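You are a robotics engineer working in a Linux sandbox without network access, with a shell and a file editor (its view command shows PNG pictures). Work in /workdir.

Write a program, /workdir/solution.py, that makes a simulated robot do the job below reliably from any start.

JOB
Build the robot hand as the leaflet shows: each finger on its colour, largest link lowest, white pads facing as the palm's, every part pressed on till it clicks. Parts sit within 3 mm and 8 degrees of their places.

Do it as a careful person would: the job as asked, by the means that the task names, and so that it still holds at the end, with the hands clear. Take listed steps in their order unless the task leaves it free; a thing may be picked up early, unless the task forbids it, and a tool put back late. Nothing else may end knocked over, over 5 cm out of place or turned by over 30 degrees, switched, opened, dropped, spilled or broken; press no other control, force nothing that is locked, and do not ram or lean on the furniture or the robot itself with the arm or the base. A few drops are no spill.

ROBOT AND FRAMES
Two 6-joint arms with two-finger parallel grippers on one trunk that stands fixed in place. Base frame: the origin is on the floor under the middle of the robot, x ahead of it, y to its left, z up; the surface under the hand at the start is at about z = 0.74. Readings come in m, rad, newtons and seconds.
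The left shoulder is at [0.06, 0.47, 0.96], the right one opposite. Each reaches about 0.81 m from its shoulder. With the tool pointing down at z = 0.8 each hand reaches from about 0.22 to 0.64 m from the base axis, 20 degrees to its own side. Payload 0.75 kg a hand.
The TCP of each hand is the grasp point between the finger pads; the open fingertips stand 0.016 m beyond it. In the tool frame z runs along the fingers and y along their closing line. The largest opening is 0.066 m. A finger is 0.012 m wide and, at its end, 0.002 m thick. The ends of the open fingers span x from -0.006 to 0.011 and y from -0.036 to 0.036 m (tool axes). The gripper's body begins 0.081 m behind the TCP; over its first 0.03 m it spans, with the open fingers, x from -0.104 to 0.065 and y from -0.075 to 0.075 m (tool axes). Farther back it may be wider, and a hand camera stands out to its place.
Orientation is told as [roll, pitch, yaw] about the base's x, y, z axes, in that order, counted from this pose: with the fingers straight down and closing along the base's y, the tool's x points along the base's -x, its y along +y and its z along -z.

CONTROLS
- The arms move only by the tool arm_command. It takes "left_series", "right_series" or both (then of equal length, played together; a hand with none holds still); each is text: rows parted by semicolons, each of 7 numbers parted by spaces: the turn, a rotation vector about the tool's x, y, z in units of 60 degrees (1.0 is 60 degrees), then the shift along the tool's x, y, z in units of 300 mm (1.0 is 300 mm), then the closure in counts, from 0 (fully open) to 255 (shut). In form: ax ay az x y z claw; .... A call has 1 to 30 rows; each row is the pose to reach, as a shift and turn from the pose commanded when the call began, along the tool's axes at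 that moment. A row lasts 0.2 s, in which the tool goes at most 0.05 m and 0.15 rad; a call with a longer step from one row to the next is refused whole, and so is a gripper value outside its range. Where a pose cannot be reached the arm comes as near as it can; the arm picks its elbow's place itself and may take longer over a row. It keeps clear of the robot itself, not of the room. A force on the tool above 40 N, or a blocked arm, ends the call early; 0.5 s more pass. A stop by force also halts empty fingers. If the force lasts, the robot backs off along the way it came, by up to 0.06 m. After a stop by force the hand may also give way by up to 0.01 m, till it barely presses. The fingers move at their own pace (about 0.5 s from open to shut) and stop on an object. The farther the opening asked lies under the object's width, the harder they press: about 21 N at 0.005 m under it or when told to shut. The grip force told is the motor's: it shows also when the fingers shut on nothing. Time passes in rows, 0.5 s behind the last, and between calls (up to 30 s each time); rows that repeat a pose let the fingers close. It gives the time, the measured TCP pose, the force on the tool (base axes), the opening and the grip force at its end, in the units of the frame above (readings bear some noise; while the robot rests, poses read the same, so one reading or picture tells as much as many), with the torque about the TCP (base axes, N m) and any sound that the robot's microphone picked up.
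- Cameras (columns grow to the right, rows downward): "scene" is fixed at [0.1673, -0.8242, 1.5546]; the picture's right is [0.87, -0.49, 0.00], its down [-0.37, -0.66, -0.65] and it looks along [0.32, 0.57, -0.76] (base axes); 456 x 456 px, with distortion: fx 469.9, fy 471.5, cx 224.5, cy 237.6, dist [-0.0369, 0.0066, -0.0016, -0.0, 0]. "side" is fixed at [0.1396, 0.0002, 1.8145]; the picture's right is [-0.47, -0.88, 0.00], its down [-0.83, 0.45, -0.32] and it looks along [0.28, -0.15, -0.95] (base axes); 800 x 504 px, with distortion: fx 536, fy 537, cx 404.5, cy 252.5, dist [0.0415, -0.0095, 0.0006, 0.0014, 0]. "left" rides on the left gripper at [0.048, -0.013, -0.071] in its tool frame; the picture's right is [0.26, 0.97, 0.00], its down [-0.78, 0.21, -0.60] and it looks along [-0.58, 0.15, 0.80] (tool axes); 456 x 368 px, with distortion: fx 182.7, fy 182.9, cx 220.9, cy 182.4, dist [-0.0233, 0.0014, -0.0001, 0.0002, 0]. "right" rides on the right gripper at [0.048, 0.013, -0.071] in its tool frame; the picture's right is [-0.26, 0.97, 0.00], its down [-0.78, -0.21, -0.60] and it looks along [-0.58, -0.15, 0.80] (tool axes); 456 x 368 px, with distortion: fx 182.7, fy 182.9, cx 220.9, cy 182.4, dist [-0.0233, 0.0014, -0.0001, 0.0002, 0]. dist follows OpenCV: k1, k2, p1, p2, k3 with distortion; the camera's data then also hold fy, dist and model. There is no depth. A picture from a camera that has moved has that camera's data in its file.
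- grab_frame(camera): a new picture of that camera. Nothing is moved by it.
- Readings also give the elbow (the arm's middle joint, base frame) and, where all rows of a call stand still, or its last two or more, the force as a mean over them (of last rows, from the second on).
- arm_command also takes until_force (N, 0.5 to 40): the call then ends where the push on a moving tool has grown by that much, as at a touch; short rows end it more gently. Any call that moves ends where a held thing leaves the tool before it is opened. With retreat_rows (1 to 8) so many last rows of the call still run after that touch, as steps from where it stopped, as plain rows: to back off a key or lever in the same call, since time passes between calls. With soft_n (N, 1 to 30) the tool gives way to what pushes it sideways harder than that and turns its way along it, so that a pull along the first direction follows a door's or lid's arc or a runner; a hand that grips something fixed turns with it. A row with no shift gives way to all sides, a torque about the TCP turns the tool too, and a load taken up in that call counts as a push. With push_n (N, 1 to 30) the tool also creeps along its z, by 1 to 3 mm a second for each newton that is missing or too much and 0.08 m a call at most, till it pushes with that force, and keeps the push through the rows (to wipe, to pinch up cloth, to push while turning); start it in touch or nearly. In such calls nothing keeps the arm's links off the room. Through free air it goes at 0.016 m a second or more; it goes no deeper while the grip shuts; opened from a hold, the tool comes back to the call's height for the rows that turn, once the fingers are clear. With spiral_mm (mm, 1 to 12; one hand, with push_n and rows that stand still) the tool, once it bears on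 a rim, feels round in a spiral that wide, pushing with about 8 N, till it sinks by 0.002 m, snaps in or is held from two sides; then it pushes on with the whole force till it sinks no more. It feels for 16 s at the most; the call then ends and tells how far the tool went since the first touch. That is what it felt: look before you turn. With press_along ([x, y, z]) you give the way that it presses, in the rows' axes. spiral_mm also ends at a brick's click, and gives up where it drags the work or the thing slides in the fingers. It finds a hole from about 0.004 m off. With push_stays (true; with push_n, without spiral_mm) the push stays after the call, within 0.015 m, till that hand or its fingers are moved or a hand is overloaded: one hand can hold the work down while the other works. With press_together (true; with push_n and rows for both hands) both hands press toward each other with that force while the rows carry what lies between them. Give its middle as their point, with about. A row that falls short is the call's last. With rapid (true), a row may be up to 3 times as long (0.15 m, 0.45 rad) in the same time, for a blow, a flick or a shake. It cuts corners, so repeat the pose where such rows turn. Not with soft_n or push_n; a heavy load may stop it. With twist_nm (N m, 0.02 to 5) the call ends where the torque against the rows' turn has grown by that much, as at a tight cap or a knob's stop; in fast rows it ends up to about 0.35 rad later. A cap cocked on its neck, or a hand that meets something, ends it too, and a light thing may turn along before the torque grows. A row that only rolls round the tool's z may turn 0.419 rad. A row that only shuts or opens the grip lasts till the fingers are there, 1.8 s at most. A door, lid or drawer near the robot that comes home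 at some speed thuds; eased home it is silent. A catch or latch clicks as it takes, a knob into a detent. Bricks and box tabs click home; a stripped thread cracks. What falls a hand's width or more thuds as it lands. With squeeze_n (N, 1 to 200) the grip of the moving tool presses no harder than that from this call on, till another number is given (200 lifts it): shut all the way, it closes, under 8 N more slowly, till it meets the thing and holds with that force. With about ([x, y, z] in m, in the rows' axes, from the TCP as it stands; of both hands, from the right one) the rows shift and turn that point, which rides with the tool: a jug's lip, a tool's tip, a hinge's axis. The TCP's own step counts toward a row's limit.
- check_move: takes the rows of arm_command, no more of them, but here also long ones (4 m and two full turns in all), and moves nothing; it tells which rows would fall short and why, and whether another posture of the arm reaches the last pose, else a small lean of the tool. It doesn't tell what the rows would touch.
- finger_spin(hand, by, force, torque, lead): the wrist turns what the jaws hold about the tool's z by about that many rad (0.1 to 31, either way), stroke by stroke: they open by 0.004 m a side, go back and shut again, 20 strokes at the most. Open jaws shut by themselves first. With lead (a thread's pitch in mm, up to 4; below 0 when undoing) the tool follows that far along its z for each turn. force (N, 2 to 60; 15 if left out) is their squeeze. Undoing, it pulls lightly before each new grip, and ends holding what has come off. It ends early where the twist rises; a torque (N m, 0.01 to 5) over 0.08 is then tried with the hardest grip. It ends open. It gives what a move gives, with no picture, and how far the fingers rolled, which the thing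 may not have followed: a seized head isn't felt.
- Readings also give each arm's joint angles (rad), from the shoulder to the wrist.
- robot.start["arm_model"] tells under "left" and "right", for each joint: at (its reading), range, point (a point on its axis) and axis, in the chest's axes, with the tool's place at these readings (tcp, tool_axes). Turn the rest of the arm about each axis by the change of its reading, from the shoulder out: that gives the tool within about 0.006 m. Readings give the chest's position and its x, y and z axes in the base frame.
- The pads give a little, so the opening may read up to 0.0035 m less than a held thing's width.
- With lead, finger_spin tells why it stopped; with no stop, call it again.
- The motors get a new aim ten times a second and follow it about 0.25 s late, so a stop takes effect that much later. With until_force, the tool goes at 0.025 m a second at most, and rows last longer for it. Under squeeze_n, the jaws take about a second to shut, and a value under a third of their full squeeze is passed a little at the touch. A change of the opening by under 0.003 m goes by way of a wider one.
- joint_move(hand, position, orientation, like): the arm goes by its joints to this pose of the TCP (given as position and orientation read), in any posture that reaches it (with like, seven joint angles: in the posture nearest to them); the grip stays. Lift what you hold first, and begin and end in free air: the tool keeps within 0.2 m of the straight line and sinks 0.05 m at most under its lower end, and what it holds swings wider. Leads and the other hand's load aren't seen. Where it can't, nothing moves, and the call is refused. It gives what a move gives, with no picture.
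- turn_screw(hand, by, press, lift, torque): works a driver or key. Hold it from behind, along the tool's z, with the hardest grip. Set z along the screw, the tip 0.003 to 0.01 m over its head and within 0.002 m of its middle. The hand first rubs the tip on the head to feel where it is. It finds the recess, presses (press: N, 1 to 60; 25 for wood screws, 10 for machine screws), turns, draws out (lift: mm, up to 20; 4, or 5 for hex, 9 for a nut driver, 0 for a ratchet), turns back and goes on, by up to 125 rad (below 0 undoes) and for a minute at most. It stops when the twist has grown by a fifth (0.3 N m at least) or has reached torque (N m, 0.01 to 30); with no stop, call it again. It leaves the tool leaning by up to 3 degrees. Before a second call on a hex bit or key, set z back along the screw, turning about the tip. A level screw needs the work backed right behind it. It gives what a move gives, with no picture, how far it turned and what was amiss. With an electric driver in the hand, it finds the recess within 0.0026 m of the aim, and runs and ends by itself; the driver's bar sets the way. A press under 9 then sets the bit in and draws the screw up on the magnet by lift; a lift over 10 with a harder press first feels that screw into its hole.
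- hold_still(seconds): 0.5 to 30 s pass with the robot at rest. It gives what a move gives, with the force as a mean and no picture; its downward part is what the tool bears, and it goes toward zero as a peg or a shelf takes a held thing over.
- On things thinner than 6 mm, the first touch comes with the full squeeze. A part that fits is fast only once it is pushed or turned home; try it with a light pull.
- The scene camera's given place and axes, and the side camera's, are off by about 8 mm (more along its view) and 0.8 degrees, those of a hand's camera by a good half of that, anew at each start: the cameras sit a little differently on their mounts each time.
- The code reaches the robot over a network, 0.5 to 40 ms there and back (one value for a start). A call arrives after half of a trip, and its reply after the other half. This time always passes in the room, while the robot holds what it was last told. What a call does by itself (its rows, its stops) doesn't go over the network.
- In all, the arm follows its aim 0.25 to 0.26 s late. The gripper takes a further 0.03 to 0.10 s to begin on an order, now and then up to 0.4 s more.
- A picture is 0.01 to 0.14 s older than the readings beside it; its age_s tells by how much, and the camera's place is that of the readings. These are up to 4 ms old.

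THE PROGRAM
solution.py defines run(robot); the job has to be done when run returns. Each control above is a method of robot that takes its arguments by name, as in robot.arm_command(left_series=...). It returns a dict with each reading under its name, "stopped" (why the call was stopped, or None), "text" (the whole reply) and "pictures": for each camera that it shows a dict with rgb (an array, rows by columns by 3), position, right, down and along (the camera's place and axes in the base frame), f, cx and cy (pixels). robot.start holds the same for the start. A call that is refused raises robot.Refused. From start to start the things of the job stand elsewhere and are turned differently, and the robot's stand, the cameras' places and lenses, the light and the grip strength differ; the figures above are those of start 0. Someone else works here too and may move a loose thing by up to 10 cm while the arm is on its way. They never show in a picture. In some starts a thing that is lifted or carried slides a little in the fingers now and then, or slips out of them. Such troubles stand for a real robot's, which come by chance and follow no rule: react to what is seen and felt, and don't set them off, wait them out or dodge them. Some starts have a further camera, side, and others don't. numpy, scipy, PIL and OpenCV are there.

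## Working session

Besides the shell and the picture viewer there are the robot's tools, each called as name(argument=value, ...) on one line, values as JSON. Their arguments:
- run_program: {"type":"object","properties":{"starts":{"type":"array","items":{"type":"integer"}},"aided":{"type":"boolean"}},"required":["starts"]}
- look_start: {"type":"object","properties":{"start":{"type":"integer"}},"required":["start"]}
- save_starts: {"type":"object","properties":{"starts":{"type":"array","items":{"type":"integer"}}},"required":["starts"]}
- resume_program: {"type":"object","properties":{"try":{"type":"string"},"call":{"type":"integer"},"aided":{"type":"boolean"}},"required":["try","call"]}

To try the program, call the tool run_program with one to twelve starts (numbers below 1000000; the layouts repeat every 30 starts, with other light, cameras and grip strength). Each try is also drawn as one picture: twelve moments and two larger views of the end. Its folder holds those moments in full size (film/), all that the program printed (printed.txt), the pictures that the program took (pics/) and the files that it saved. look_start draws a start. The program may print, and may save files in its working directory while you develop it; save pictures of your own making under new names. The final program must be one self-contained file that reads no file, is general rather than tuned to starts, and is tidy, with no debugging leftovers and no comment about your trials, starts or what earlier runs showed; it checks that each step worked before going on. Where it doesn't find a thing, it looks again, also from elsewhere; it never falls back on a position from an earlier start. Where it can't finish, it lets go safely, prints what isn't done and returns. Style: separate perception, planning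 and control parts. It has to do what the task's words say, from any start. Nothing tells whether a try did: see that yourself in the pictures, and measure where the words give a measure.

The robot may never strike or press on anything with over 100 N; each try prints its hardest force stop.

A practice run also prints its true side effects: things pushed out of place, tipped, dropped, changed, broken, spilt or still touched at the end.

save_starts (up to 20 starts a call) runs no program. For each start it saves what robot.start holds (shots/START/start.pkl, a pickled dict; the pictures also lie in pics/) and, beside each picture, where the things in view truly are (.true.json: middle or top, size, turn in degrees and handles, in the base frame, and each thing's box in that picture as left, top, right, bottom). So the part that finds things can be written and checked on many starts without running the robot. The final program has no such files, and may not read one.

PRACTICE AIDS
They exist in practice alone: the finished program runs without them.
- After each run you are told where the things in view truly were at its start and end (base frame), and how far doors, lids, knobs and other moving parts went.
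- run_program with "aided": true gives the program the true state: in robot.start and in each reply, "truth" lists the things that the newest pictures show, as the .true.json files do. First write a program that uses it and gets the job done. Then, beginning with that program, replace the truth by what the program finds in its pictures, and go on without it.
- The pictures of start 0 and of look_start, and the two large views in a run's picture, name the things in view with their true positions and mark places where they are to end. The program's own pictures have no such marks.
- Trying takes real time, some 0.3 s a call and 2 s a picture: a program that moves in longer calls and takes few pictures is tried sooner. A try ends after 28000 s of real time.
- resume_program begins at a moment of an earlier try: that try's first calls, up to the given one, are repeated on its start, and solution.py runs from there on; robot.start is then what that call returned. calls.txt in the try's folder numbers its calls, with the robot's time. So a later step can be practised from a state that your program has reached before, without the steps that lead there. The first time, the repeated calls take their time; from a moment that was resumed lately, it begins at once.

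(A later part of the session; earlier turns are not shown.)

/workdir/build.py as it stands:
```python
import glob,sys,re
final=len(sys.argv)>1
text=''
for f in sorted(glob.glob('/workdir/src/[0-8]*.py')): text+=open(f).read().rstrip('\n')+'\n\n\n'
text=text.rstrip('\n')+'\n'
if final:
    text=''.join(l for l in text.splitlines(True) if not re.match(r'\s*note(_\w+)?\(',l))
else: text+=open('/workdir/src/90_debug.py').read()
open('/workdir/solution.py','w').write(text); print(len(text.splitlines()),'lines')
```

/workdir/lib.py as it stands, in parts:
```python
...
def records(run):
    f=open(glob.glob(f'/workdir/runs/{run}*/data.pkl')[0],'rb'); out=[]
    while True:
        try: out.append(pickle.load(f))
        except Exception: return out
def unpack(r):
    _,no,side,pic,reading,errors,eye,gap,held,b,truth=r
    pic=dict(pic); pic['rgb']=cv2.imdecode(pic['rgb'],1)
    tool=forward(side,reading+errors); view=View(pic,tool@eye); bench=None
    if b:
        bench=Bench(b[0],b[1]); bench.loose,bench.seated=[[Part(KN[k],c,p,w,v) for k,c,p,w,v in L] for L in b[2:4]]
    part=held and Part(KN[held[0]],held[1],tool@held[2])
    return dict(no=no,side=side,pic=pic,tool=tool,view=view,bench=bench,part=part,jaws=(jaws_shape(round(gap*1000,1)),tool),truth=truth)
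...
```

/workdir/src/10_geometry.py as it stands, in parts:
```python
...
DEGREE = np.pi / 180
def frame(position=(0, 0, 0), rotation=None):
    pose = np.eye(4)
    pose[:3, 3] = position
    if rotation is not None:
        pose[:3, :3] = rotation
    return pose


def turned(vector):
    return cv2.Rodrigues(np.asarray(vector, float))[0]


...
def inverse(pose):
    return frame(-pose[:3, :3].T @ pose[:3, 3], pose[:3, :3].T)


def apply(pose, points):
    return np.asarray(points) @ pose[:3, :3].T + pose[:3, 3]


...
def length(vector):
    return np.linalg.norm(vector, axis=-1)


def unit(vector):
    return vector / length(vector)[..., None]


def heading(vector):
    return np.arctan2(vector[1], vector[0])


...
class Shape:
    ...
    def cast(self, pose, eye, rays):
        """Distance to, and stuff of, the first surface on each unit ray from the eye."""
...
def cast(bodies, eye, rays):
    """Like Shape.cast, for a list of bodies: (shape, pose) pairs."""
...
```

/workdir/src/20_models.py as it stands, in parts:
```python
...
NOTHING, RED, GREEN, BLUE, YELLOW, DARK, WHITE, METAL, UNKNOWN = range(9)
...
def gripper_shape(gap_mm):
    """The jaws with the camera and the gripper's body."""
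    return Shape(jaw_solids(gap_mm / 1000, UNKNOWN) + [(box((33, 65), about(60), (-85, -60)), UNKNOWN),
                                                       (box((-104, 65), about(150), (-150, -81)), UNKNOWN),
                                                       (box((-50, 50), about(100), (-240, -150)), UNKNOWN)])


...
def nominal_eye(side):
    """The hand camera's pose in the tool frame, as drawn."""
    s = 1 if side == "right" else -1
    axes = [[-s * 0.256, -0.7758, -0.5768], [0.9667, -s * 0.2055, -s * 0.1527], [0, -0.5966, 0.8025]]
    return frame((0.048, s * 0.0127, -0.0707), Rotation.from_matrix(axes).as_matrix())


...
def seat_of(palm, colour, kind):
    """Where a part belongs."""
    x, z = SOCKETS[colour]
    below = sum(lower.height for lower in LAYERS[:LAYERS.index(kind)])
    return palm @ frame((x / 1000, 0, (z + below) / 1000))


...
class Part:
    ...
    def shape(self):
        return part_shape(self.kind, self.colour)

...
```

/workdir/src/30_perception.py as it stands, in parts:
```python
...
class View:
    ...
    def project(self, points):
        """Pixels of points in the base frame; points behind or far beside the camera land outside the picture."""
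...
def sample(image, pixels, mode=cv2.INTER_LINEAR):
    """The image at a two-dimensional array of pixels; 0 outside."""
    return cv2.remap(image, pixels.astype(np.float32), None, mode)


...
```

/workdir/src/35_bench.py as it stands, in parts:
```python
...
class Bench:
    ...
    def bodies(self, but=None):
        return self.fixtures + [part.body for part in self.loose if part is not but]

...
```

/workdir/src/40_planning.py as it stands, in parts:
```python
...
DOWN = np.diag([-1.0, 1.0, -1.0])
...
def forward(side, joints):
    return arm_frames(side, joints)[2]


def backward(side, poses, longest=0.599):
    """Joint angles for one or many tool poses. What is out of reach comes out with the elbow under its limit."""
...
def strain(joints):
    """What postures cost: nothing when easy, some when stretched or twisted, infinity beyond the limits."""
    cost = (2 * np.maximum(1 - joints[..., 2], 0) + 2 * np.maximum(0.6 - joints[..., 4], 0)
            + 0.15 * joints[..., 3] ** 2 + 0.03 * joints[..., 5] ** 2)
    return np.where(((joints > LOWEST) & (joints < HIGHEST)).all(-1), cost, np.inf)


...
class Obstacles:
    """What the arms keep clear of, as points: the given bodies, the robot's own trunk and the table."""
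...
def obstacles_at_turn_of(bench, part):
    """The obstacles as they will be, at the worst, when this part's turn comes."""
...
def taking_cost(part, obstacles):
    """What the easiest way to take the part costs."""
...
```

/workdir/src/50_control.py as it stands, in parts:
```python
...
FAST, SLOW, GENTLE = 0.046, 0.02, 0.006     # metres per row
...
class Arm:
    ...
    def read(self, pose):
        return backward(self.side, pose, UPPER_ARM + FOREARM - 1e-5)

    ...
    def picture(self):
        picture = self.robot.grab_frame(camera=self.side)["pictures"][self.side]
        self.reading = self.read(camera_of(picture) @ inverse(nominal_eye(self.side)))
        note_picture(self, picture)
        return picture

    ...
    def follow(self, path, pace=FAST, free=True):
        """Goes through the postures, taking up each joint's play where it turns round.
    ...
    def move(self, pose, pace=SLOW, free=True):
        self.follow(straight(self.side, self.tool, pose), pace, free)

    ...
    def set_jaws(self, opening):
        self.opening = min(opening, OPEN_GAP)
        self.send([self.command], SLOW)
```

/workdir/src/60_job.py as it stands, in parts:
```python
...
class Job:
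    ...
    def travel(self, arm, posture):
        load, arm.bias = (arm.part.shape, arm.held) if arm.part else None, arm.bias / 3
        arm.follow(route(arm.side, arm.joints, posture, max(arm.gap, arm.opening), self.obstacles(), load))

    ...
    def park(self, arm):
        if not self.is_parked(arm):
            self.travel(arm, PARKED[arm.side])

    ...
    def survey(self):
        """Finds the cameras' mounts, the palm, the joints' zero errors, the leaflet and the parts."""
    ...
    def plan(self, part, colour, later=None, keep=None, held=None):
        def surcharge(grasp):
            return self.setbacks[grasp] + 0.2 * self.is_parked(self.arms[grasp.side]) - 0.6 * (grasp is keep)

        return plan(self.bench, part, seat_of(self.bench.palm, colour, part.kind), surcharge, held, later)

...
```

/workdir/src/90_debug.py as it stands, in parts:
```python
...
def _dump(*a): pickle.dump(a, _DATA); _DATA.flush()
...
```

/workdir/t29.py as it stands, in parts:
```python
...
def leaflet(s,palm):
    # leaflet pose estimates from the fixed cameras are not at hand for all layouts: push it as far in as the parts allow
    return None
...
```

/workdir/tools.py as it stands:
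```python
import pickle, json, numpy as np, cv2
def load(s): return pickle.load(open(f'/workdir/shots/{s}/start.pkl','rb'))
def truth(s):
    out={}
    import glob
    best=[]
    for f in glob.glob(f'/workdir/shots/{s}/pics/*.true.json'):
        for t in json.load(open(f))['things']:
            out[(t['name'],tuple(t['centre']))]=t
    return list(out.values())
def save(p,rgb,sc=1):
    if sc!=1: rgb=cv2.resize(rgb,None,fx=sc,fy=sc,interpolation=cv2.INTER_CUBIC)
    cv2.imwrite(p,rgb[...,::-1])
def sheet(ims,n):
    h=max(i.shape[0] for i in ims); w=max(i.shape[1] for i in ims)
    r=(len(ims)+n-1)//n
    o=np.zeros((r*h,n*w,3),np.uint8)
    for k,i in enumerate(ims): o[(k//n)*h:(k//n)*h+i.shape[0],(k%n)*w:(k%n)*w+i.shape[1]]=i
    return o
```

View /workdir/start0/pics/000_scene.png

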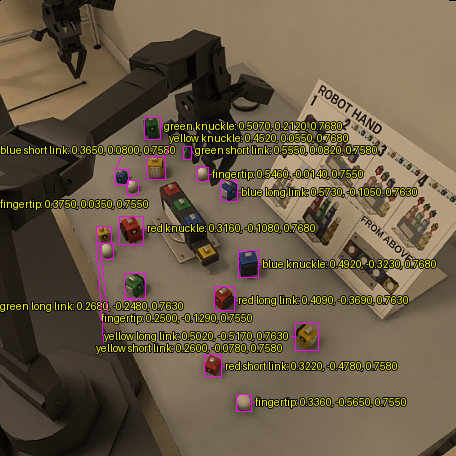

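```bash
cd /workdir && ls runs/016_start1 runs/016_start1/film | head -40; cut -c1-200 runs/016_start1/log.txt | head -70; cat t45.py t46.py t39.py t38.py
```

```text
runs/016_start1:
calls.txt
data.pkl
film
film.png
log.txt
pics
printed.txt
solution.py

runs/016_start1/film:
00_0s.png
01_29s.png
02_65s.png
03_99s.png
04_160s.png
05_204s.png
06_266s.png
07_340s.png
08_420s.png
09_532s.png
10_704s.png
11_830s.png
 112 110.2 c40 p15 calibrated 13 [ 0.1  0.2 -0.7  0.9  0.7 -1.8] [-0.4  0.  -0.2  1.5 -1.2 -0.1] [479.1 -59.1 740.7]
 181 146.6 c46 p18 BENCH survey leaflet (array([ 722.1, -314.1]), -12) yellow knuckle [507. 142.] w13; green knuckle [407.  -0.] w19; yellow long link [ 444. -330.] w6; red knuckle [ 358. -216.] w29; 
 186 151.6 c48 p19 examine yellow short link [  0.  -43.4 -22.8 -22.4] [  0.  -26.4 -23.6 -10.7] [np.float64(0.94), np.float64(0.47), np.float64(0.8), np.float64(0.42)]
 187 151.6 c48 p19 STEP yellow short link right relay cost 4.5 face -90 tilt -30 h 19 [ 628.6 -119.7  757.2] upright [  0.  -63.4 -42.8 -33.2]
 190 156.9 c51 p19    grip [-2.6 -0.  -2.3] [-0.1  0.4  0.1] F [ 0.3 -1.3  2.1]
 197 161.8 c55 p20 examine yellow short link [  0.  -63.4 -42.8 -33.2] [  0. -inf -inf -inf] [np.float64(0.92)]
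 197 161.8 c55 p20 in hand [-1.1 -0.2  0.4] [-0.4 -0.2  0.1]
 213 178.1 c62 p21 examine fingertip [0. 0. 0. 0.] [  0. -inf -inf -inf] [np.float64(1.0)]
 225 190.3 c64 p22 examine red long link [   0.  -109.8  -44.3  -96.6] [  0.  -57.3 -22.5 -66. ] [np.float64(0.96), np.float64(0.39), np.float64(0.74), np.float64(0.34)]
 226 190.3 c64 p22 STEP red long link right relay cost 4.5 face 0 tilt -15 h 21 [ 565.8 -140.6  762.3] upright [   0.  -129.8  -64.3 -116.6]
 228 196.0 c67 p22    grip [-0.3 -0.4 -1.5] [-0.1  0.3 -0.2] F [-2.3 -0.8  0.8]
 237 203.7 c71 p23 examine red long link [   0.  -129.8  -64.3 -116.6] [  0. -inf -inf -inf] [np.float64(0.99)]
 237 203.7 c71 p23 in hand [-0.7 -0.4  0. ] [-0.1 -0.1 -0. ]
 251 218.4 c79 p24 examine yellow knuckle [   0.  -545.7 -205.9 -476.9] [   0.  -149.8  -47.7 -173.8] [np.float64(0.99), np.float64(0.2), np.float64(0.82), np.float64(0.37)]
 252 218.4 c79 p24 STEP yellow knuckle left relay cost 2.7 face 90 tilt -0 h 27 [504.  141.5 768.2] upright [   0.  -565.7 -225.9 -496.9]
 255 224.1 c82 p24    grip [ 1.1 -1.1  2.6] [-0.3 -0.3  0.1] F [ 0.  -0.6  1.5]
 260 229.2 c86 p25 examine yellow knuckle [   0.  -565.7 -225.9 -496.9] [  0. -inf -inf -inf] [np.float64(0.94)]
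 260 229.2 c86 p25 in hand [0.3 0.2 0.6] [-0.1  0.6  0. ]
 272 243.8 c94 p26 examine yellow knuckle [   0.  -674.4 -281.6 -585.2] [   0.  -141.3  -44.6 -105.2] [np.float64(0.92), np.float64(0.44), np.float64(0.84), np.float64(0.71)]
 272 243.8 c94 p26 STEP yellow knuckle right final cost -0.3 face -180 tilt -15 h 27 [311.3  80.8 767.3] upright [   0.  -694.4 -301.6 -605.2]
 276 249.5 c97 p26    grip [-1.3 -1.4 -3. ] [-0.1  0.3  0. ] F [0.2 0.4 1. ]
 283 255.7 c101 p27 examine yellow knuckle [   0.  -694.4 -301.6 -605.2] [  0. -inf -inf -inf] [np.float64(0.92)]
 283 255.7 c101 p27 in hand [ 0.3 -0.1 -0.9] [-0.3  0.4 -0.5]
 283 255.7 c101 p27 assembly 0.86 [0.4 0.2 0.3] [-0.1  0.1  0.1]
 285 258.3 c103 p27    above [ 0.3  0.6 14. ] [-0.2 -0.1  0.2] F [0.7 0.2 1. ]
 286 259.5 c104 p27    on peg [-0.2  1.   6.2] [ 0.5 -0.2  0.2] F [1.3 0.1 3.7]
 287 260.8 c105 p27    press 7 False [-0.4  1.1  3.1] [ 0.6 -0.2 -0. ] F [-1.4  1.   8. ]
 289 262.3 c106 p27   reply ['heard: snap']
 289 262.3 c106 p27    press 11 True [-0.4  1.  -1.2] [ 0.6 -0.2 -0.1] F [ 3.1 -0.1 11.6]
 290 263.7 c107 p27    flatten [-0.4  1.1 -1.2] [ 0.7 -0.1 -0.1] F [-0.7  0.8 13.5]
 298 270.2 c112 p28 examine blue knuckle [   0.  -187.4  -63.5 -197.5] [   0.   -86.1  -24.3 -100.6] [np.float64(0.95), np.float64(0.29), np.float64(0.7), np.float64(0.23)]
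 298 270.2 c112 p28 STEP blue knuckle right final cost -0.2 face -90 tilt 15 h 27 [ 375.6 -386.4  768.3] upright [   0.  -207.4  -83.5 -217.5]
 301 275.5 c115 p28    grip [-1.  -1.3 -0.6] [-0.  0. -0.] F [ 0.1 -0.3  1.4]
 309 282.9 c119 p29 examine blue knuckle [   0.  -207.4  -83.5 -217.5] [  0. -inf -inf -inf] [np.float64(0.81)]
 309 282.9 c119 p29 in hand [-1.3  0.   1.6] [-0.  -0.8  0.1]
 309 282.9 c119 p29 assembly 0.95 [0.8 0.1 0.3] [-0.  -0.1 -0.1]
 311 285.7 c121 p29    above [-0.1  0.3 13.6] [-0.1 -0.1  0.3] F [-0.3  0.1  1. ]
 312 286.8 c122 p29    on peg [-1.2  0.1  4.4] [-0.1  0.1  0.3] F [-1.2 -1.3  3.5]
 313 288.2 c123 p29    press 7 False [-1.4  0.2  1.4] [ 0.2 -0.  -0.1] F [-2.3 -2.   9.7]
 314 289.5 c124 p29    press 11 False [-1.5 -0.   1. ] [ 0.2 -0.  -0.3] F [ 2.5  1.7 11.1]
 315 290.6 c125 p29   reply ['heard: snap']
 315 290.6 c125 p29    press 15 True [-1.3  0.1 -2.7] [ 0.2 -0.  -0.2] F [ 3.7  4.3 14.9]
 317 292.0 c126 p29    flatten [-1.2  0.2 -2.8] [-0.   0.  -0.1] F [-2.6 -2.8  9.9]
 328 307.4 c132 p30 examine green knuckle [   0.  -587.8 -160.5 -654.7] [   0.  -113.9  -17.2 -148.5] [np.float64(0.89), np.float64(0.49), np.float64(0.79), np.float64(0.7)]
 328 307.4 c132 p30 STEP green knuckle left final cost 2.1 face -180 tilt 42 h 27 [406.6  -0.  768.3] upright [   0.  -607.8 -177.7 -674.7]
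 332 312.7 c135 p30    grip [ 0.6  1.5 -0.2] [ 0.2 -0.2 -0.1] F [-1.7  4.2  1.2]
 345 326.1 c140 p31 examine green knuckle [   0.  -607.8 -177.7 -674.7] [  0. -inf -inf -inf] [np.float64(0.91)]
 345 326.1 c140 p31 in hand [-1.2  0.2  0.2] [ 0.2  1.1 -0.3]
 345 326.1 c140 p31 assembly 0.99 [ 0.7  1.2 -0.7] [ 0.2 -1.2 -0.1]
 353 336.3 c146 p31    above [-0.8  0.9 11.6] [-0.1  0.2  0.1] F [0.4 0.5 1.2]
 354 337.6 c147 p31    on peg [-0.1 -1.6  9. ] [-0.3  0.3  0. ] F [-8.9  8.3  1.7]
 356 339.8 c148 p31    press 7 False [-1.2 -0.6  3. ] [ 0.2 -0.1 -0.5] F [ 2.9 -2.  10.7]
 357 341.1 c149 p31   reply ['heard: snap']
 357 341.1 c149 p31    press 11 True [-1.3 -0.7 -0.7] [ 0.3 -0.3 -0.8] F [ 1.4  0.9 11.8]
 359 342.6 c150 p31    flatten [-1.2 -0.7 -0.9] [ 0.1 -0.2 -0.6] F [ 2.5 -3.9 15. ]
 367 353.1 c156 p32 examine red knuckle [   0.  -455.  -129.4 -423.7] [   0.  -134.5  -26.6 -142.3] [np.float64(0.95), np.float64(0.35), np.float64(0.69), np.float64(0.33)]
 367 353.1 c156 p32 STEP red knuckle right final cost 0.8 face 0 tilt 30 h 35 [ 355.9 -218.6  768.9] upright [   0.  -475.  -149.4 -443.7]
 370 357.6 c159 p32    grip [-0.5 -0.7 -0.5] [-0.4  0.2 -0.1] F [-0.7 -1.   1.5]
 378 364.1 c163 p33 examine red knuckle [   0.  -475.  -149.4 -443.7] [  0. -inf -inf -inf] [np.float64(0.99)]
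 378 364.1 c163 p33 in hand [-0.1 -0.   0.7] [ 0.1 -0.3  0.2]
 378 364.1 c163 p33 assembly 0.87 [ 1.3 -0.1 -0.1] [ 0.1  0.  -0.8]
 385 371.2 c167 p33    above [-0.1  0.2 14.2] [ 0.2  0.  -0.2] F [-1.6 -0.9 -0.7]
 386 372.3 c168 p33    on peg [-1.2  0.5  7.2] [ 0.1  0.3 -0.4] F [-2.1 -1.3  3.9]
 387 373.9 c169 p33    press 7 False [-1.5  0.3  3.2] [0.2 0.1 0. ] F [ 2.4  1.6 10.1]
 388 375.2 c170 p33    press 11 False [-1.4  0.5  2.8] [ 0.5  0.2 -0.1] F [-4.1 -3.7 10.8]
 390 377.0 c171 p33   reply ['heard: snap']
 390 377.0 c171 p33    press 15 True [-1.2  0.4 -0.9] [ 0.3  0.2 -0. ] F [ 1.6  1.6 17.6]
 391 378.3 c172 p33    flatten [-1.2  0.5 -1. ] [0.1 0.4 0.1] F [-3.9 -4.2 13.2]
 395 382.7 c175 p33 BENCH knuckle leaflet (array([ 722.1, -314.1]), -12) yellow long link [ 444. -326.] w16; green short link [409.  74.] w16; fingertip [573. -87.] w15; fingertip [337. -11.] w26; gre
 404 390.4 c177 p34 examine yellow long link [   0.  -240.  -117.7 -230.7] [  0.  -86.5 -28.7 -90.6] [np.float64(0.95), np.float64(0.61), np.float64(0.87), np.float64(0.56)]
from lib import *
import sys
np.set_printoptions(precision=1,suppress=True,linewidth=220)
for run in sys.argv[1:]:
  R=[r for r in records(run) if r[0]=='pic']; eyes={r[2]:r[6] for r in R}; S=[]; tags=[]
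  for r in R[:70]:
    d=unpack(r); side=r[2]; view=View(d['pic'],d['tool']@eyes[side]); b=d['bench']
    if b is None:
        palm=find_palm(view,d['jaws'])
        if palm is None: tags.append('%d%s-'%(r[1],side[0])); continue
    else:
        c=apply(b.palm,palm_shape().centre)
        if not view.inside(view.project(c),40) or length(c-view.eye)>0.3: continue
        hand=[d['jaws']]+([d['part'].body] if d['part'] else [])
        off,share=best_fit(view,b.assembly,hand,[frame(0.007*w) for w in (0*Z,X,-X,Y,-Y)],0.85,shift=0.008,turn=0.03,reach=9)
        if share<0.7: continue
        palm=off@b.palm
    S.append((r[1],b is None,(side,r[4],inverse(d['tool'])@palm)))
  print(run,'missed',tags)
  pickle.dump(S,open(f'/tmp/sight_{run}.pkl','wb'))
  for label,use in (('survey',[s for s in S if s[1]]),('all',S)):
    errors,palm=calibrate([s[2] for s in use]); m=palm_shape().centre
    print(label,len(use),np.degrees(errors['left']),np.degrees(errors['right']),1000*palm[:3,3],np.degrees(heading(palm[:3,0])).round(1))
    print('   ',' '.join('%d%s%s%.1f'%(no,side[0],(1000*(apply(forward(side,q+errors[side])@rel,m)-apply(palm,m))).round().astype(int),np.degrees(length(turn_of((forward(side,q+errors[side])@rel)[:3,:3]@palm[:3,:3].T)))) for no,_,(side,q,rel) in S if side=='left' or label=='all'))
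from lib import *
import sys
np.set_printoptions(precision=1,suppress=True,linewidth=220)
m=palm_shape().centre; P=np.array([0,0,0.01])
def cal(S,rs,ts,fs):
    def un(x): return dict(zip(SIDES,x[:12].reshape(2,6))),frame(x[12:15],turned(Z*x[15])),{s:frame(P+y[3:6],turned(y[:3]))@frame(-P) for s,y in zip(SIDES,x[16:28].reshape(2,6))}
    def res(x):
        e,palm,T=un(x); out=[]
        for side,q,rel in S:
            lev=torques(side,q,-Z*0.1,-Z)
            seen=forward(side,q+e[side]+x[28:34]*lev)@T[side]@rel
            out.append(np.r_[apply(seen,m)-apply(palm,m),turn_of(seen[:3,:3]@palm[:3,:3].T)])
        return np.array(out)
    def mis(x): return np.r_[(res(x)/np.repeat([0.002,0.012],3)).ravel(),x[:12]/np.tile([0.03,0.025,0.025,0.06,0.05,0.07],2),(x[14]-TABLE)/0.001,x[16:28]/np.tile(np.repeat([rs,ts],3),2),x[28:]/fs]
    side,q,rel=S[0]; g=forward(side,q)@rel
    x=least_squares(mis,np.r_[np.zeros(12),g[:2,3],TABLE,heading(g[:3,0]),np.zeros(18)],loss='soft_l1',f_scale=1.5,x_scale='jac').x
    r=res(x); L=np.array([s[0]=='left' for s in S])
    print('  rs %.3f ts %.4f fs %.2f: rms mm L %.1f R %.1f deg %.2f'%(rs,ts,fs,1000*np.sqrt((r[L,:3]**2).sum(1).mean()),1000*np.sqrt((r[~L,:3]**2).sum(1).mean()),np.degrees(np.sqrt((r[:,3:]**2).sum(1).mean()))),'palm',1000*x[12:14],'tool L',np.degrees(x[16:19]),1000*x[19:22],'R',np.degrees(x[22:25]),1000*x[25:28],'flex',1000*x[29:33])
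for run in ('016_start2','016_start3','016_start1','011'):
    S=[s[2] for s in pickle.load(open(f'/tmp/sight_{run}.pkl','rb'))]; print(run)
    for a in ((1e-5,1e-6,1e-5),(0.02,1e-6,1e-5),(0.02,0.004,1e-5),(0.02,1e-6,0.2)): cal(S,*a)
import lib
from lib import *
import sys
np.set_printoptions(precision=1,suppress=True,linewidth=200)
SV=pickle.load(open('seatviews.pkl','rb')); DD=[unpack(x[1]) for x in SV]
def trial(label,proc,show=None):
  res=collections.defaultdict(list)
  for (run,r,colour,t),d in zip(SV,DD):
    part,bench,view,tool=d['part'],d['bench'],d['view'],d['tool']; seat=seat_of(bench.palm,colour,part.kind)
    centre,est=proc(view,bench,part,tool,d['jaws'],seat)
    tp=frame((round((bench.palm[0,3]-0.025)/0.05)*0.05+0.025,round((bench.palm[1,3]+0.01)/0.05)*0.05-0.01,TABLE),turned(-Z*np.pi/2))
    true=np.array(t['centre'])-seat_of(tp,colour,part.kind)[:3,3]; e=centre-est-true
    ray=unit(part.centre-view.eye); res[part.kind.name].append((e,e@ray))
    if show and (show in part.kind.name or length(e[:2])>0.002): print(run,r[1],r[2],str(part),1000*e,'ray %.1f'%(1000*e@ray))
  print(label,' | '.join('%s lat med %.2f 90%% %.1f ray %.1f+-%.1f'%(k[:5],1000*np.median([length(x[0][:2]) for x in v]),1000*np.percentile([length(x[0][:2]) for x in v],90),1000*np.median([x[1] for x in v]),1000*np.std([x[1] for x in v])) for k,v in res.items()))
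def make(background=True,shift=(0.003,0.0007,0.003),support=True):
  def proc(view,bench,part,tool,jaws,seat):
    hand=[jaws,part.body]
    off,share=best_fit(view,bench.assembly,hand,[frame(0.007*w) for w in (0*Z,X,-X,Y,-Y)],0.65,shift=0.005,turn=0.012,reach=9,pivot=seat[:3,3])
    bodies=[(s,off@p) for s,p in bench.assembly]
    guesses = [frame(0.005 * way) for way in (0 * Z, -Z, tool[:3, 0], -tool[:3, 0])]
    m,sh=best_fit(view,[part.body],[jaws]+(bodies if background else []),guesses,0.7,reach=6,axes=tool[:3,:3],shift=shift,turn=(0.02,0.04,0.02),pivot=apply(tool,PINCH))
    below = [i for i, p in enumerate(bench.seated, 1) if length((p.pose - seat)[:2, 3]) < 0.02]
    if below and support:
        lean,share=fit(view,[bodies.pop(below[-1])],[jaws,(part.shape,m@part.pose)]+bodies,shift=(0.003,0.003,0.001),turn=(0.025,0.025,0.015),reach=6,pivot=seat[:3,3])
        if share>0.5: off=lean@off
    return apply(m,part.centre),apply(off,seat[:3,3])
  return proc
if __name__=='__main__':
  trial('old   ',make(False)); trial('backgr',make())
  for r in (0.00015,0.0003):
    lib.ROUNDING=r; trial('r%.2f '%(r*1000),make())
# collect seat views with truth -> /tmp/seatviews.pkl
from lib import *
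import sys
out=[]
for run in sys.argv[1:]:
  last=None
  for r in records(run):
    if r[0]!='pic': continue
    first=last is None or not last[8]; last=r
    if not r[8] or not first: continue
    d=unpack(r); part,bench=d['part'],d['bench']
    colour=min(SOCKETS,key=lambda c:length((seat_of(bench.palm,c,part.kind)-part.pose)[:2,3])); seat=seat_of(bench.palm,colour,part.kind)
    if length((seat-part.pose)[:2,3])>0.02 or not d['truth']: continue
    t=[t for t in d['truth'] if t['name']==str(part) and length(np.array(t['centre'])-part.centre)<0.02]
    if not t or t[0]['tilt']>15: continue
    out.append((run,r,colour,t[0]))
pickle.dump(out,open('/workdir/seatviews.pkl','wb')); print(len(out))
```

```bash
cd /workdir && grep -l spiral runs/*/solution.py; grep -h -i "spiral\|felt\|sank" runs/*/printed.txt runs/*/log.txt 2>/dev/null | cut -c1-260 | head -20; grep -n "fingertip" runs/016_start1/log.txt | cut -c1-170 | head -30; cat t28.py t29.py
```

```text
runs/006_start0/solution.py
    41.6 ['the right tool went since the first touch: [0.0003, -0.0002, -0.006]', 'heard: snap', 'stopped in row 5 (right hand): it sank and bears again, or is held from two sides; the commanded pose is now the measured one'] [-2.1, -0.4, 4.5] 0.0344
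2: 181 146.6 c46 p18 BENCH survey leaflet (array([ 722.1, -314.1]), -12) yellow knuckle [507. 142.] w13; green knuckle [407.  -0.] w19; yellow long link [ 444. -330.] w6;
8: 213 178.1 c62 p21 examine fingertip [0. 0. 0. 0.] [  0. -inf -inf -inf] [np.float64(1.0)]
69: 395 382.7 c175 p33 BENCH knuckle leaflet (array([ 722.1, -314.1]), -12) yellow long link [ 444. -326.] w16; green short link [409.  74.] w16; fingertip [573. -87.] w1
125: 526 521.1 c259 p41 BENCH long link leaflet (array([ 722.1, -314.1]), -12) green short link [409.  74.] w16; fingertip [573. -87.] w15; fingertip [337. -11.] w26; blu
139: 567 559.6 c279 p44 gone fingertip [ 0.3 -0.   0.8] 25.81
194: 696 686.7 c354 p51 BENCH short link leaflet (array([ 722.1, -314.1]), -12) fingertip [573. -87.] w15; fingertip [397. 332.] w6; fingertip [ 475. -197.] w12; fingerti
195: 717 703.6 c356 p52 examine fingertip [0. 0. 0. 0.] [  0. -inf -inf -inf] [np.float64(0.92)]
196: 717 703.6 c356 p52 STEP fingertip right final cost -0.5 face -180 tilt -0 h 12 [337.2 -12.9 754.9] upright [0. 0. 0. 0.]
198: 727 714.5 c363 p53 examine fingertip [0. 0. 0. 0.] [  0. -inf -inf -inf] [np.float64(0.92)]
208: 760 740.2 c377 p54 examine fingertip [0. 0. 0. 0.] [  0. -inf -inf -inf] [np.float64(0.82)]
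209: 760 740.2 c377 p54 STEP fingertip right final cost 2.0 face -180 tilt 42 h 16 [ 475.1 -197.9  754.9] upright [0. 0. 0. 0.]
211: 783 759.1 c385 p55 examine fingertip [0. 0. 0. 0.] [  0. -inf -inf -inf] [np.float64(0.97)]
221: 820 786.9 c401 p56 examine fingertip [0. 0. 0. 0.] [  0. -inf -inf -inf] [np.float64(0.76)]
222: 823 789.4 c403 p57 examine fingertip [0. 0. 0. 0.] [  0. -inf -inf -inf] [np.float64(0.86)]
223: 823 789.4 c403 p57 STEP fingertip left final cost 1.7 face -180 tilt 42 h 16 [394.4 331.3 754.4] upright [0. 0. 0. 0.]
225: 838 805.2 c411 p58 examine fingertip [0. 0. 0. 0.] [  0. -inf -inf -inf] [np.float64(0.93)]
from lib import *; from tools import *; import time,sys
np.set_printoptions(linewidth=200,suppress=True,precision=1)
KN={k.name:k for k in LAYERS}; NAMES={v:k for k,v in COLOURS.items()}; res=pickle.load(open('palms.pkl','rb'))
def world(s):
    palm=frame((*np.round(res[s][0][:2,3]/.005)*.005,TABLE),turned(-Z*np.pi/2)); tr=truth(s)
    P=[Part(KN[t['name'].split(' ',1)[1]],NAMES[t['name'].split()[0]],None) if t['name']!='fingertip' else Part(FINGERTIP,WHITE,None) for t in tr]
    for p,t in zip(P,tr): p.pose=resting(p.kind,turned(Z*t.get('yaw',0)*DEGREE),t['centre'])
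    return palm,P
if __name__=='__main__':
  print(len(palm_shape().cloud),len(leaflet_shape().cloud),len(trunk_shape().cloud),[len(part_shape(k,RED).cloud) for k in LAYERS])
  for s in range(30):
    palm,P=world(s); t0=time.time(); seated=[]; out=[]
    for kind in LAYERS:
        for c in (YELLOW,BLUE,GREEN,RED):
            G=grasps_of(kind); dues=np.array([g.cost for g in G]); seat=seat_of(palm,c,kind)
            ob=Obstacles([(palm_shape(),palm)]+[o.body for o in seated])
            S=Stances(G,alike(kind,seat),ob,PEEP+.01)
            for g in range(len(G)):
                for k in range(len(S.poses)):
                    if np.isfinite(S.costs[g,k]) and (k%3==0): S.holds(g,k)
            tot=(S.costs[:,::3].min(1)+dues); out.append(tot.min()); seated.append(Part(kind,c,seat))
    print(s,1000*palm[:2,3],np.array(out),round(time.time()-t0,1))
    if s>11: break
from t28 import *
import cProfile,pstats
def leaflet(s,palm):
    # leaflet pose estimates from the fixed cameras are not at hand for all layouts: push it as far in as the parts allow
    return None
def sim(s):
    palm,P=world(s); B=Bench(palm,None); B.loose=P; t0=time.time(); out=''; last=None; worst=0
    for x in np.arange(.12,.3,.01):
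        B.leaflet=frame(palm[:3,3]+(x,-.24,0))
        if min(leaflet_shape().clearance(apply(inverse(B.leaflet),p.cloud)).min() for p in P)>.015: break
    lift=min(Obstacles(B.assembly).clearance(p.shape,raised(p.pose,h)) for p in P for h in (0,.02,.04))
    for p in list(P):
        if p.kind is KNUCKLE: continue
        low,same,wait=obstacles_at_turn_of(B,p); later=Obstacles(B.fixtures+low+same+wait); G=grasps_of(p.kind)
        src=Stances(G,alike(p.kind,p.pose),later,HOVER); dues=np.array([g.cost for g in G])
        while True:
            tot=src.costs+dues[:,None]; k=np.unravel_index(tot.argmin(),tot.shape)
            if not np.isfinite(tot[k]) or src.holds(*k): break
        if tot[k]>2.6: out+=' [%s %.1f]'%(p.kind.name[:2],tot[k])
    for kind in LAYERS:
        out+=' |'
        todo=[YELLOW,BLUE,GREEN,RED]; n=0
        while todo and n<14:
            n+=1
            for c in todo:
                cand=[p for p in B.loose if p.kind is kind and p.colour in(c,WHITE)]
                steps=[(plan(B,p,seat_of(palm,c,kind),lambda g:0),p) for p in cand]; steps=[x for x in steps if x[0]]
                if steps: break
            if not steps: out+=' STUCK'; B.loose=[p for p in B.loose if p.kind is not kind]; break
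            st,p=min(steps,key=lambda x:x[0].cost); p.pose=st.target
            tilt=np.degrees(np.arccos(-st.grasp.tool[2,2]))
            if st.final: B.loose.remove(p); B.seated.append(p); todo.remove(c); out+=' %s%.0f'%(st.grasp.side[0].upper(),tilt); worst=max(worst,st.cost)
            else: out+=' %s%.0f>'%(st.grasp.side[0],tilt)
    print(s,'lift %.0f worst %.1f t %.0f'%(1000*lift,worst,time.time()-t0),out,flush=True)
if __name__=='__main__':
    for s in map(int,sys.argv[1:]): sim(s)
```

```bash
cd /workdir && cat > t47.py <<'EOF'
# why is the fingertip behind the palm not moved?
from lib import *
import sys,time
np.set_printoptions(precision=2,suppress=True,linewidth=200)
run,no=sys.argv[1],int(sys.argv[2])
r=[r for r in records(run) if r[0]=='pic' and r[1]==no][0]; d=unpack(r); b=d['bench']
print('palm',b.palm[:3,3],'leaflet',b.leaflet[:3,3],np.degrees(heading(b.leaflet[:3,0])))
for p in b.loose:
    if length(p.centre-b.palm[:3,3])<0.2:
        later=obstacles_at_turn_of(b,p); t0=time.time()
        a,c=taking_cost(p,later),taking_cost(p,Obstacles(b.bodies(but=p)))
        s=None
        if a>c+2:
            s=plan(b,p,seat_of(b.palm,RED,p.kind),lambda g:0,None,later)
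        print(str(p),p.centre,'w%.0f'%p.weight,'later %.1f now %.1f'%(a,c),s and (s.grasp.side,round(s.cost,1),s.target[:3,3]),round(time.time()-t0,1))
EOF
export OMP_NUM_THREADS=1; python t47.py 016_start1 21; python t47.py 016_start1 22; python t47.py 016_start1 34;python t47.py 016_start3 22
```

```text
palm [ 0.48 -0.06  0.74] leaflet [ 0.72 -0.31  0.74] -11.860226359208044
green knuckle [ 0.41 -0.    0.77] w19 later 0.8 now 0.2 None 0.3
red knuckle [ 0.36 -0.22  0.77] w29 later 0.0 now 0.0 None 0.1
red long link [ 0.56 -0.14  0.76] w9 later inf now 0.8 ('right', np.float64(5.0), array([ 0.51, -0.36,  0.74])) 1.0
green short link [0.41 0.07 0.76] w11 later 0.4 now 0.1 None 0.3
fingertip [ 0.57 -0.09  0.75] w6 later inf now 2.9 ('right', np.float64(7.2), array([ 0.51, -0.36,  0.74])) 2.0
fingertip [ 0.34 -0.01  0.75] w16 later 0.0 now 0.0 None 0.2
blue short link [ 0.33 -0.11  0.76] w21 later 0.0 now 0.0 None 0.2
fingertip [ 0.48 -0.2   0.75] w12 later 2.9 now 1.4 None 2.2
palm [ 0.48 -0.06  0.74] leaflet [ 0.72 -0.31  0.74] -11.860226359208044
green knuckle [ 0.41 -0.    0.77] w19 later 0.8 now 0.2 None 0.3
red knuckle [ 0.36 -0.22  0.77] w29 later 0.0 now 0.0 None 0.2
red long link [ 0.56 -0.14  0.76] w7 later inf now 0.8 ('right', np.float64(5.0), array([ 0.51, -0.36,  0.74])) 0.9
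green short link [0.41 0.07 0.76] w11 later 0.4 now 0.1 None 0.3
fingertip [ 0.57 -0.09  0.76] w25 later inf now inf None 0.8
fingertip [ 0.34 -0.01  0.75] w16 later 0.0 now 0.0 None 0.2
blue short link [ 0.33 -0.11  0.76] w21 later 0.0 now 0.0 None 0.2
fingertip [ 0.48 -0.2   0.75] w12 later 2.9 now 1.4 None 1.7
palm [ 0.48 -0.06  0.74] leaflet [ 0.72 -0.31  0.74] -11.860226359208044
green short link [0.41 0.07 0.76] w16 later 0.4 now 0.4 None 0.4
fingertip [ 0.57 -0.09  0.75] w15 later inf now inf None 1.1
fingertip [ 0.34 -0.01  0.75] w26 later 0.0 now 0.0 None 0.3
blue short link [ 0.33 -0.11  0.76] w17 later 0.0 now 0.0 None 0.2
fingertip [ 0.48 -0.2   0.75] w12 later 2.9 now 2.0 None 2.0
palm [ 0.48 -0.01  0.74] leaflet [ 0.68 -0.18  0.74] -1.5469860468532262
green knuckle [0.36 0.   0.77] w12 later 0.2 now 0.2 None 0.2
fingertip [ 0.64 -0.02  0.75] w4 later inf now inf None 0.1
fingertip [ 0.37 -0.08  0.75] w12 later 0.0 now 0.0 None 0.2
fingertip [ 0.56 -0.14  0.75] w8 later 1.9 now 0.4 None 0.4
blue long link [ 0.5  -0.17  0.76] w9 later 0.9 now 0.1 None 0.2
```

```bash
cd /workdir && python - <<'EOF'
import cv2,glob,numpy as np,tools
fs=sorted(glob.glob('runs/016_start1/film/*.png')); print([cv2.imread(f).shape for f in fs[:2]])
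ims=[cv2.imread(f) for f in fs]
cv2.imwrite('/tmp/s.png',tools.sheet([cv2.convertScaleAbs(i,alpha=1.6) for i in (ims[1],ims[2],ims[6],ims[7],ims[8],ims[10])],3))
EOF
```

```text
[(400, 640, 3), (400, 640, 3)]
```

View /tmp/s.png

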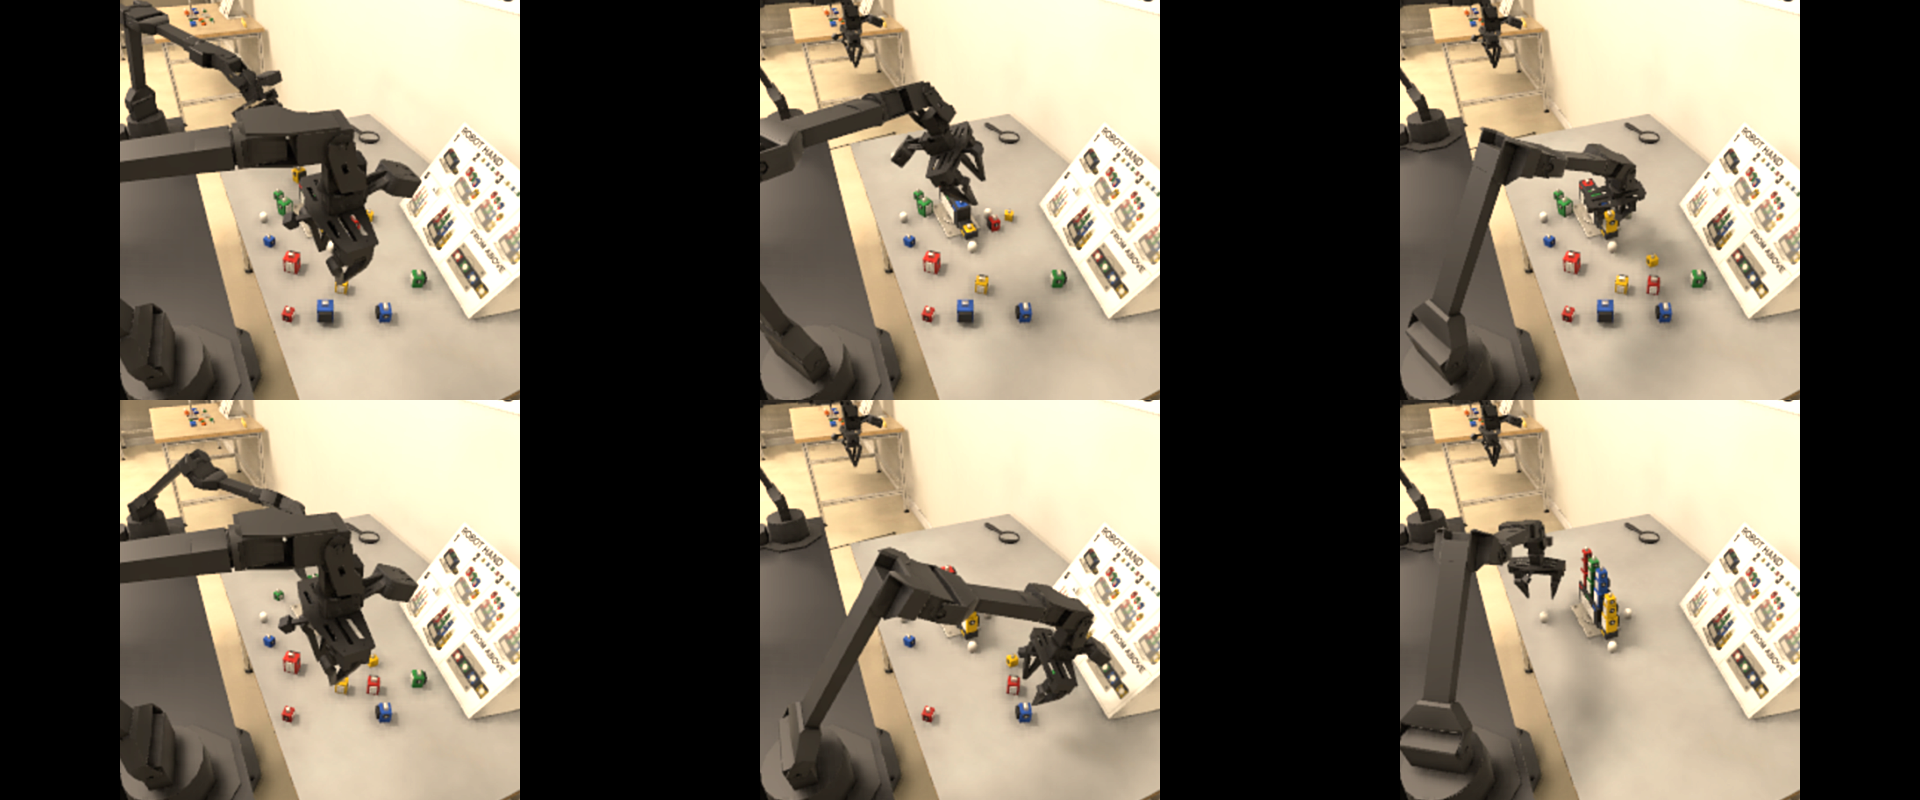

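```bash
cd /workdir && cat > e4.py <<'EOF'

# ---- experiment: one hand looks at the other ----
def look_pose(side, eye, target):
    best = None
    for spin in range(0, 360, 15):
        a = unit(target - eye); r = unit(np.cross(a, Z)); cam = frame(eye, np.column_stack([r, np.cross(a, r), a]) @ turned(Z * spin * DEGREE))
        q = backward(side, cam @ inverse(nominal_eye(side))); c = strain(q)
        if best is None or c < best[0]: best = c, q
    return best
def _exp(self):
    self.survey()
    L, R = self.arms['left'], self.arms['right']
    self.park(R)
    base = frame((0.40, 0.08, 1.0), DOWN)
    self.travel(L, backward('left', base))
    self.travel(R, look_pose('right', np.array([0.40, -0.20, 1.10]), np.array([0.40, 0.08, 1.10]))[1])
    def shot():
        R.picture(); _dump('other', _S['pic'], L.joints, L.gap)
    for roll in (0, -45, -90, -135, 45, 90):
        L.follow([backward('left', base @ frame(rotation=turned(Z * roll * DEGREE)))]); shot()
    L.follow([backward('left', base)])
    L.set_jaws(0.03); shot()
    L.follow([backward('left', base @ frame(rotation=turned(Z * -90 * DEGREE)))]); shot()
    L.set_jaws(0.066)
    L.follow([backward('left', base)])
    L.move(frame((0.40, 0.08, 1.10), turned(X * -80 * DEGREE) @ DOWN), FAST); shot()
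    L.move(base, FAST)
    self.park(R); self.park(L)
Job.build = _exp
EOF
python - <<'EOF'
from lib import *
exec(open('e4.py').read().split('def _exp')[0])
c,q=look_pose('right', np.array([0.40, -0.20, 1.10]), np.array([0.40, 0.08, 1.10])); print(c,q,forward('right',q).round(2))
base = frame((0.40, 0.08, 1.0), DOWN)
for roll in (0,-45,-90,-135,45,90): q=backward('left', base @ frame(rotation=turned(Z * roll * DEGREE))); print(roll,strain(q),q.round(2))
q=backward('left',frame((0.40, 0.08, 1.10), turned(X * -80 * DEGREE) @ DOWN)); print(strain(q),q.round(2),forward('left',q).round(2))
EOF
```

```text
0.19712717170181498 [ 0.48655271  0.20642491  1.4589296   0.9565699   1.27435376 -1.41271931] [[ 0.05 -0.99 -0.15  0.4 ]
 [-0.58 -0.15  0.8  -0.11]
 [-0.82  0.05 -0.58  1.1 ]
 [ 0.    0.    0.    1.  ]]
0 0.24924321364265933 [-0.85  0.6   0.89  0.    1.66 -0.85]
-45 0.3079823689182339 [-0.85  0.6   0.89  0.    1.66 -1.64]
-90 0.40373254069789355 [-0.85  0.6   0.89  0.    1.66 -2.42]
-135 inf [-0.85  0.6   0.89  0.    1.66  3.07]
45 0.2275150748711699 [-0.85  0.6   0.89  0.    1.66 -0.07]
90 0.24279795260376555 [-0.85  0.6   0.89  0.    1.66  0.72]
0.3827552499114796 [-0.52  0.18  1.77 -1.59  1.03  0.33] [[-1.    0.    0.    0.4 ]
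 [ 0.    0.17 -0.98  0.08]
 [-0.   -0.98 -0.17  1.1 ]
 [ 0.    0.    0.    1.  ]]
```

```bash
cd /workdir && sed -i 's/(0, -45, -90, -135, 45, 90)/(0, -45, -90, 45, 90)/' e4.py && python build.py && cat e4.py >> solution.py
```

```text
1727 lines
```

run_program(starts=[1], aided=true)

```text
start 1: the program ran to its end; ended at 201 s after 73 calls; force stops 0; side effects: none; picture: runs/017_start1/film.png
truly, at the start (base frame, m): red knuckle middle [0.351, -0.22, 0.768], turned -40.0 degrees; red long link middle [0.561, -0.144, 0.763], turned 87.0 degrees; red short link middle [0.295, -0.356, 0.758], turned 49.0 degrees; fingertip middle [0.392, 0.329, 0.755], turned -152.0 degrees; green knuckle middle [0.402, -0.002, 0.768], turned 23.0 degrees; green long link middle [0.617, -0.384, 0.763], turned -112.0 degrees; green short link middle [0.405, 0.072, 0.758], turned 21.0 degrees; fingertip middle [0.471, -0.201, 0.755], turned 155.0 degrees; blue knuckle middle [0.37, -0.388, 0.768], turned 157.0 degrees; blue long link middle [0.49, -0.436, 0.763], turned 70.0 degrees; blue short link middle [0.321, -0.115, 0.758], turned 121.0 degrees; fingertip middle [0.569, -0.093, 0.755], turned -87.0 degrees; yellow knuckle middle [0.501, 0.14, 0.768], turned -164.0 degrees; yellow long link middle [0.439, -0.328, 0.763], turned -36.0 degrees; yellow short link middle [0.623, -0.124, 0.758], turned 146.0 degrees; fingertip middle [0.332, -0.014, 0.755], turned 36.0 degrees
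truly, at the end (base frame, m): red knuckle middle [0.351, -0.22, 0.768], turned -40.0 degrees; red long link middle [0.561, -0.144, 0.763], turned 87.0 degrees; red short link middle [0.295, -0.356, 0.758], turned 49.0 degrees; fingertip middle [0.392, 0.329, 0.755], turned -152.0 degrees; green knuckle middle [0.402, -0.002, 0.768], turned 23.0 degrees; green long link middle [0.617, -0.384, 0.763], turned -112.0 degrees; green short link middle [0.405, 0.072, 0.758], turned 21.0 degrees; fingertip middle [0.471, -0.201, 0.755], turned 155.0 degrees; blue knuckle middle [0.37, -0.388, 0.768], turned 157.0 degrees; blue long link middle [0.49, -0.436, 0.763], turned 70.0 degrees; blue short link middle [0.321, -0.115, 0.758], turned 121.0 degrees; fingertip middle [0.569, -0.093, 0.755], turned -87.0 degrees; yellow knuckle middle [0.501, 0.14, 0.768], turned -164.0 degrees; yellow long link middle [0.439, -0.328, 0.763], turned -36.0 degrees; yellow short link middle [0.623, -0.124, 0.758], turned 146.0 degrees; fingertip middle [0.332, -0.014, 0.755], turned 36.0 degrees
The hand is built.
```

```bash
cd /workdir && cat > t48.py <<'EOF'
from lib import *
import tools,sys
R=records('017_start1'); pics={r[1]:r for r in R if r[0]=='pic'}; ims=[]
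for r in R:
    if r[0]!='other': continue
    d=unpack(pics[r[1]]); v=d['view']; tool=forward('left',r[2])
    # resample onto the plane through the left tool's axis that faces the camera, 0.5 mm per px
    n=inverse(tool)[:3,:3]@unit(apply(tool,(0,0,-0.1))-v.eye)
    ax=np.abs(n).argmax(); 
    if ax==2: u,w,o=X,Y,np.array([0,0,-0.08]); us=np.arange(-130,110,.5); ws=np.arange(-120,120,.5)
    else:
        u=Y if ax==0 else X; w=Z; o=np.zeros(3); us=np.arange(-130,110,.5); ws=np.arange(-210,30,.5)
    pts=apply(tool,o+us[None,:,None]*u/1000+ws[:,None,None]*w/1000)
    im=np.clip(sample(v.image,v.project(pts),cv2.INTER_CUBIC),0,9)**0.6*190
    im=np.clip(im,0,255).astype(np.uint8)[...,::-1].copy()
    if len(sys.argv)>1:
        sh=gripper_shape(round(r[3]*1000)); rays=unit(pts-v.eye).reshape(-1,3); m=(sh.cast(tool,v.eye,rays)[1]>0).reshape(im.shape[:2]).astype(np.uint8)
        im[cv2.morphologyEx(m,cv2.MORPH_GRADIENT,np.ones((2,2)))>0]=(255,0,255)
    else:
      for k,x in enumerate(us):
        if x%20==0: im[::3,k]=(0,255,255) if x else (0,0,255); cv2.putText(im,'%d'%x,(k-10,12),0,0.35,(255,0,0),1)
      for k,x in enumerate(ws):
        if x%20==0: im[k,::3]=(0,255,255) if x else (0,0,255); cv2.putText(im,'%d'%x,(0,k),0,0.35,(255,0,0),1)
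    cv2.putText(im,'%s %s'%('xyz'[ax],n.round(2)),(150,470),0,0.5,(0,0,255),1); ims.append(im)
print(len(ims)); cv2.imwrite('/tmp/s.png',tools.sheet([ims[i] for i in (0,2,4,5,6,7)],3))
EOF
python t48.py
```

```text
8
```

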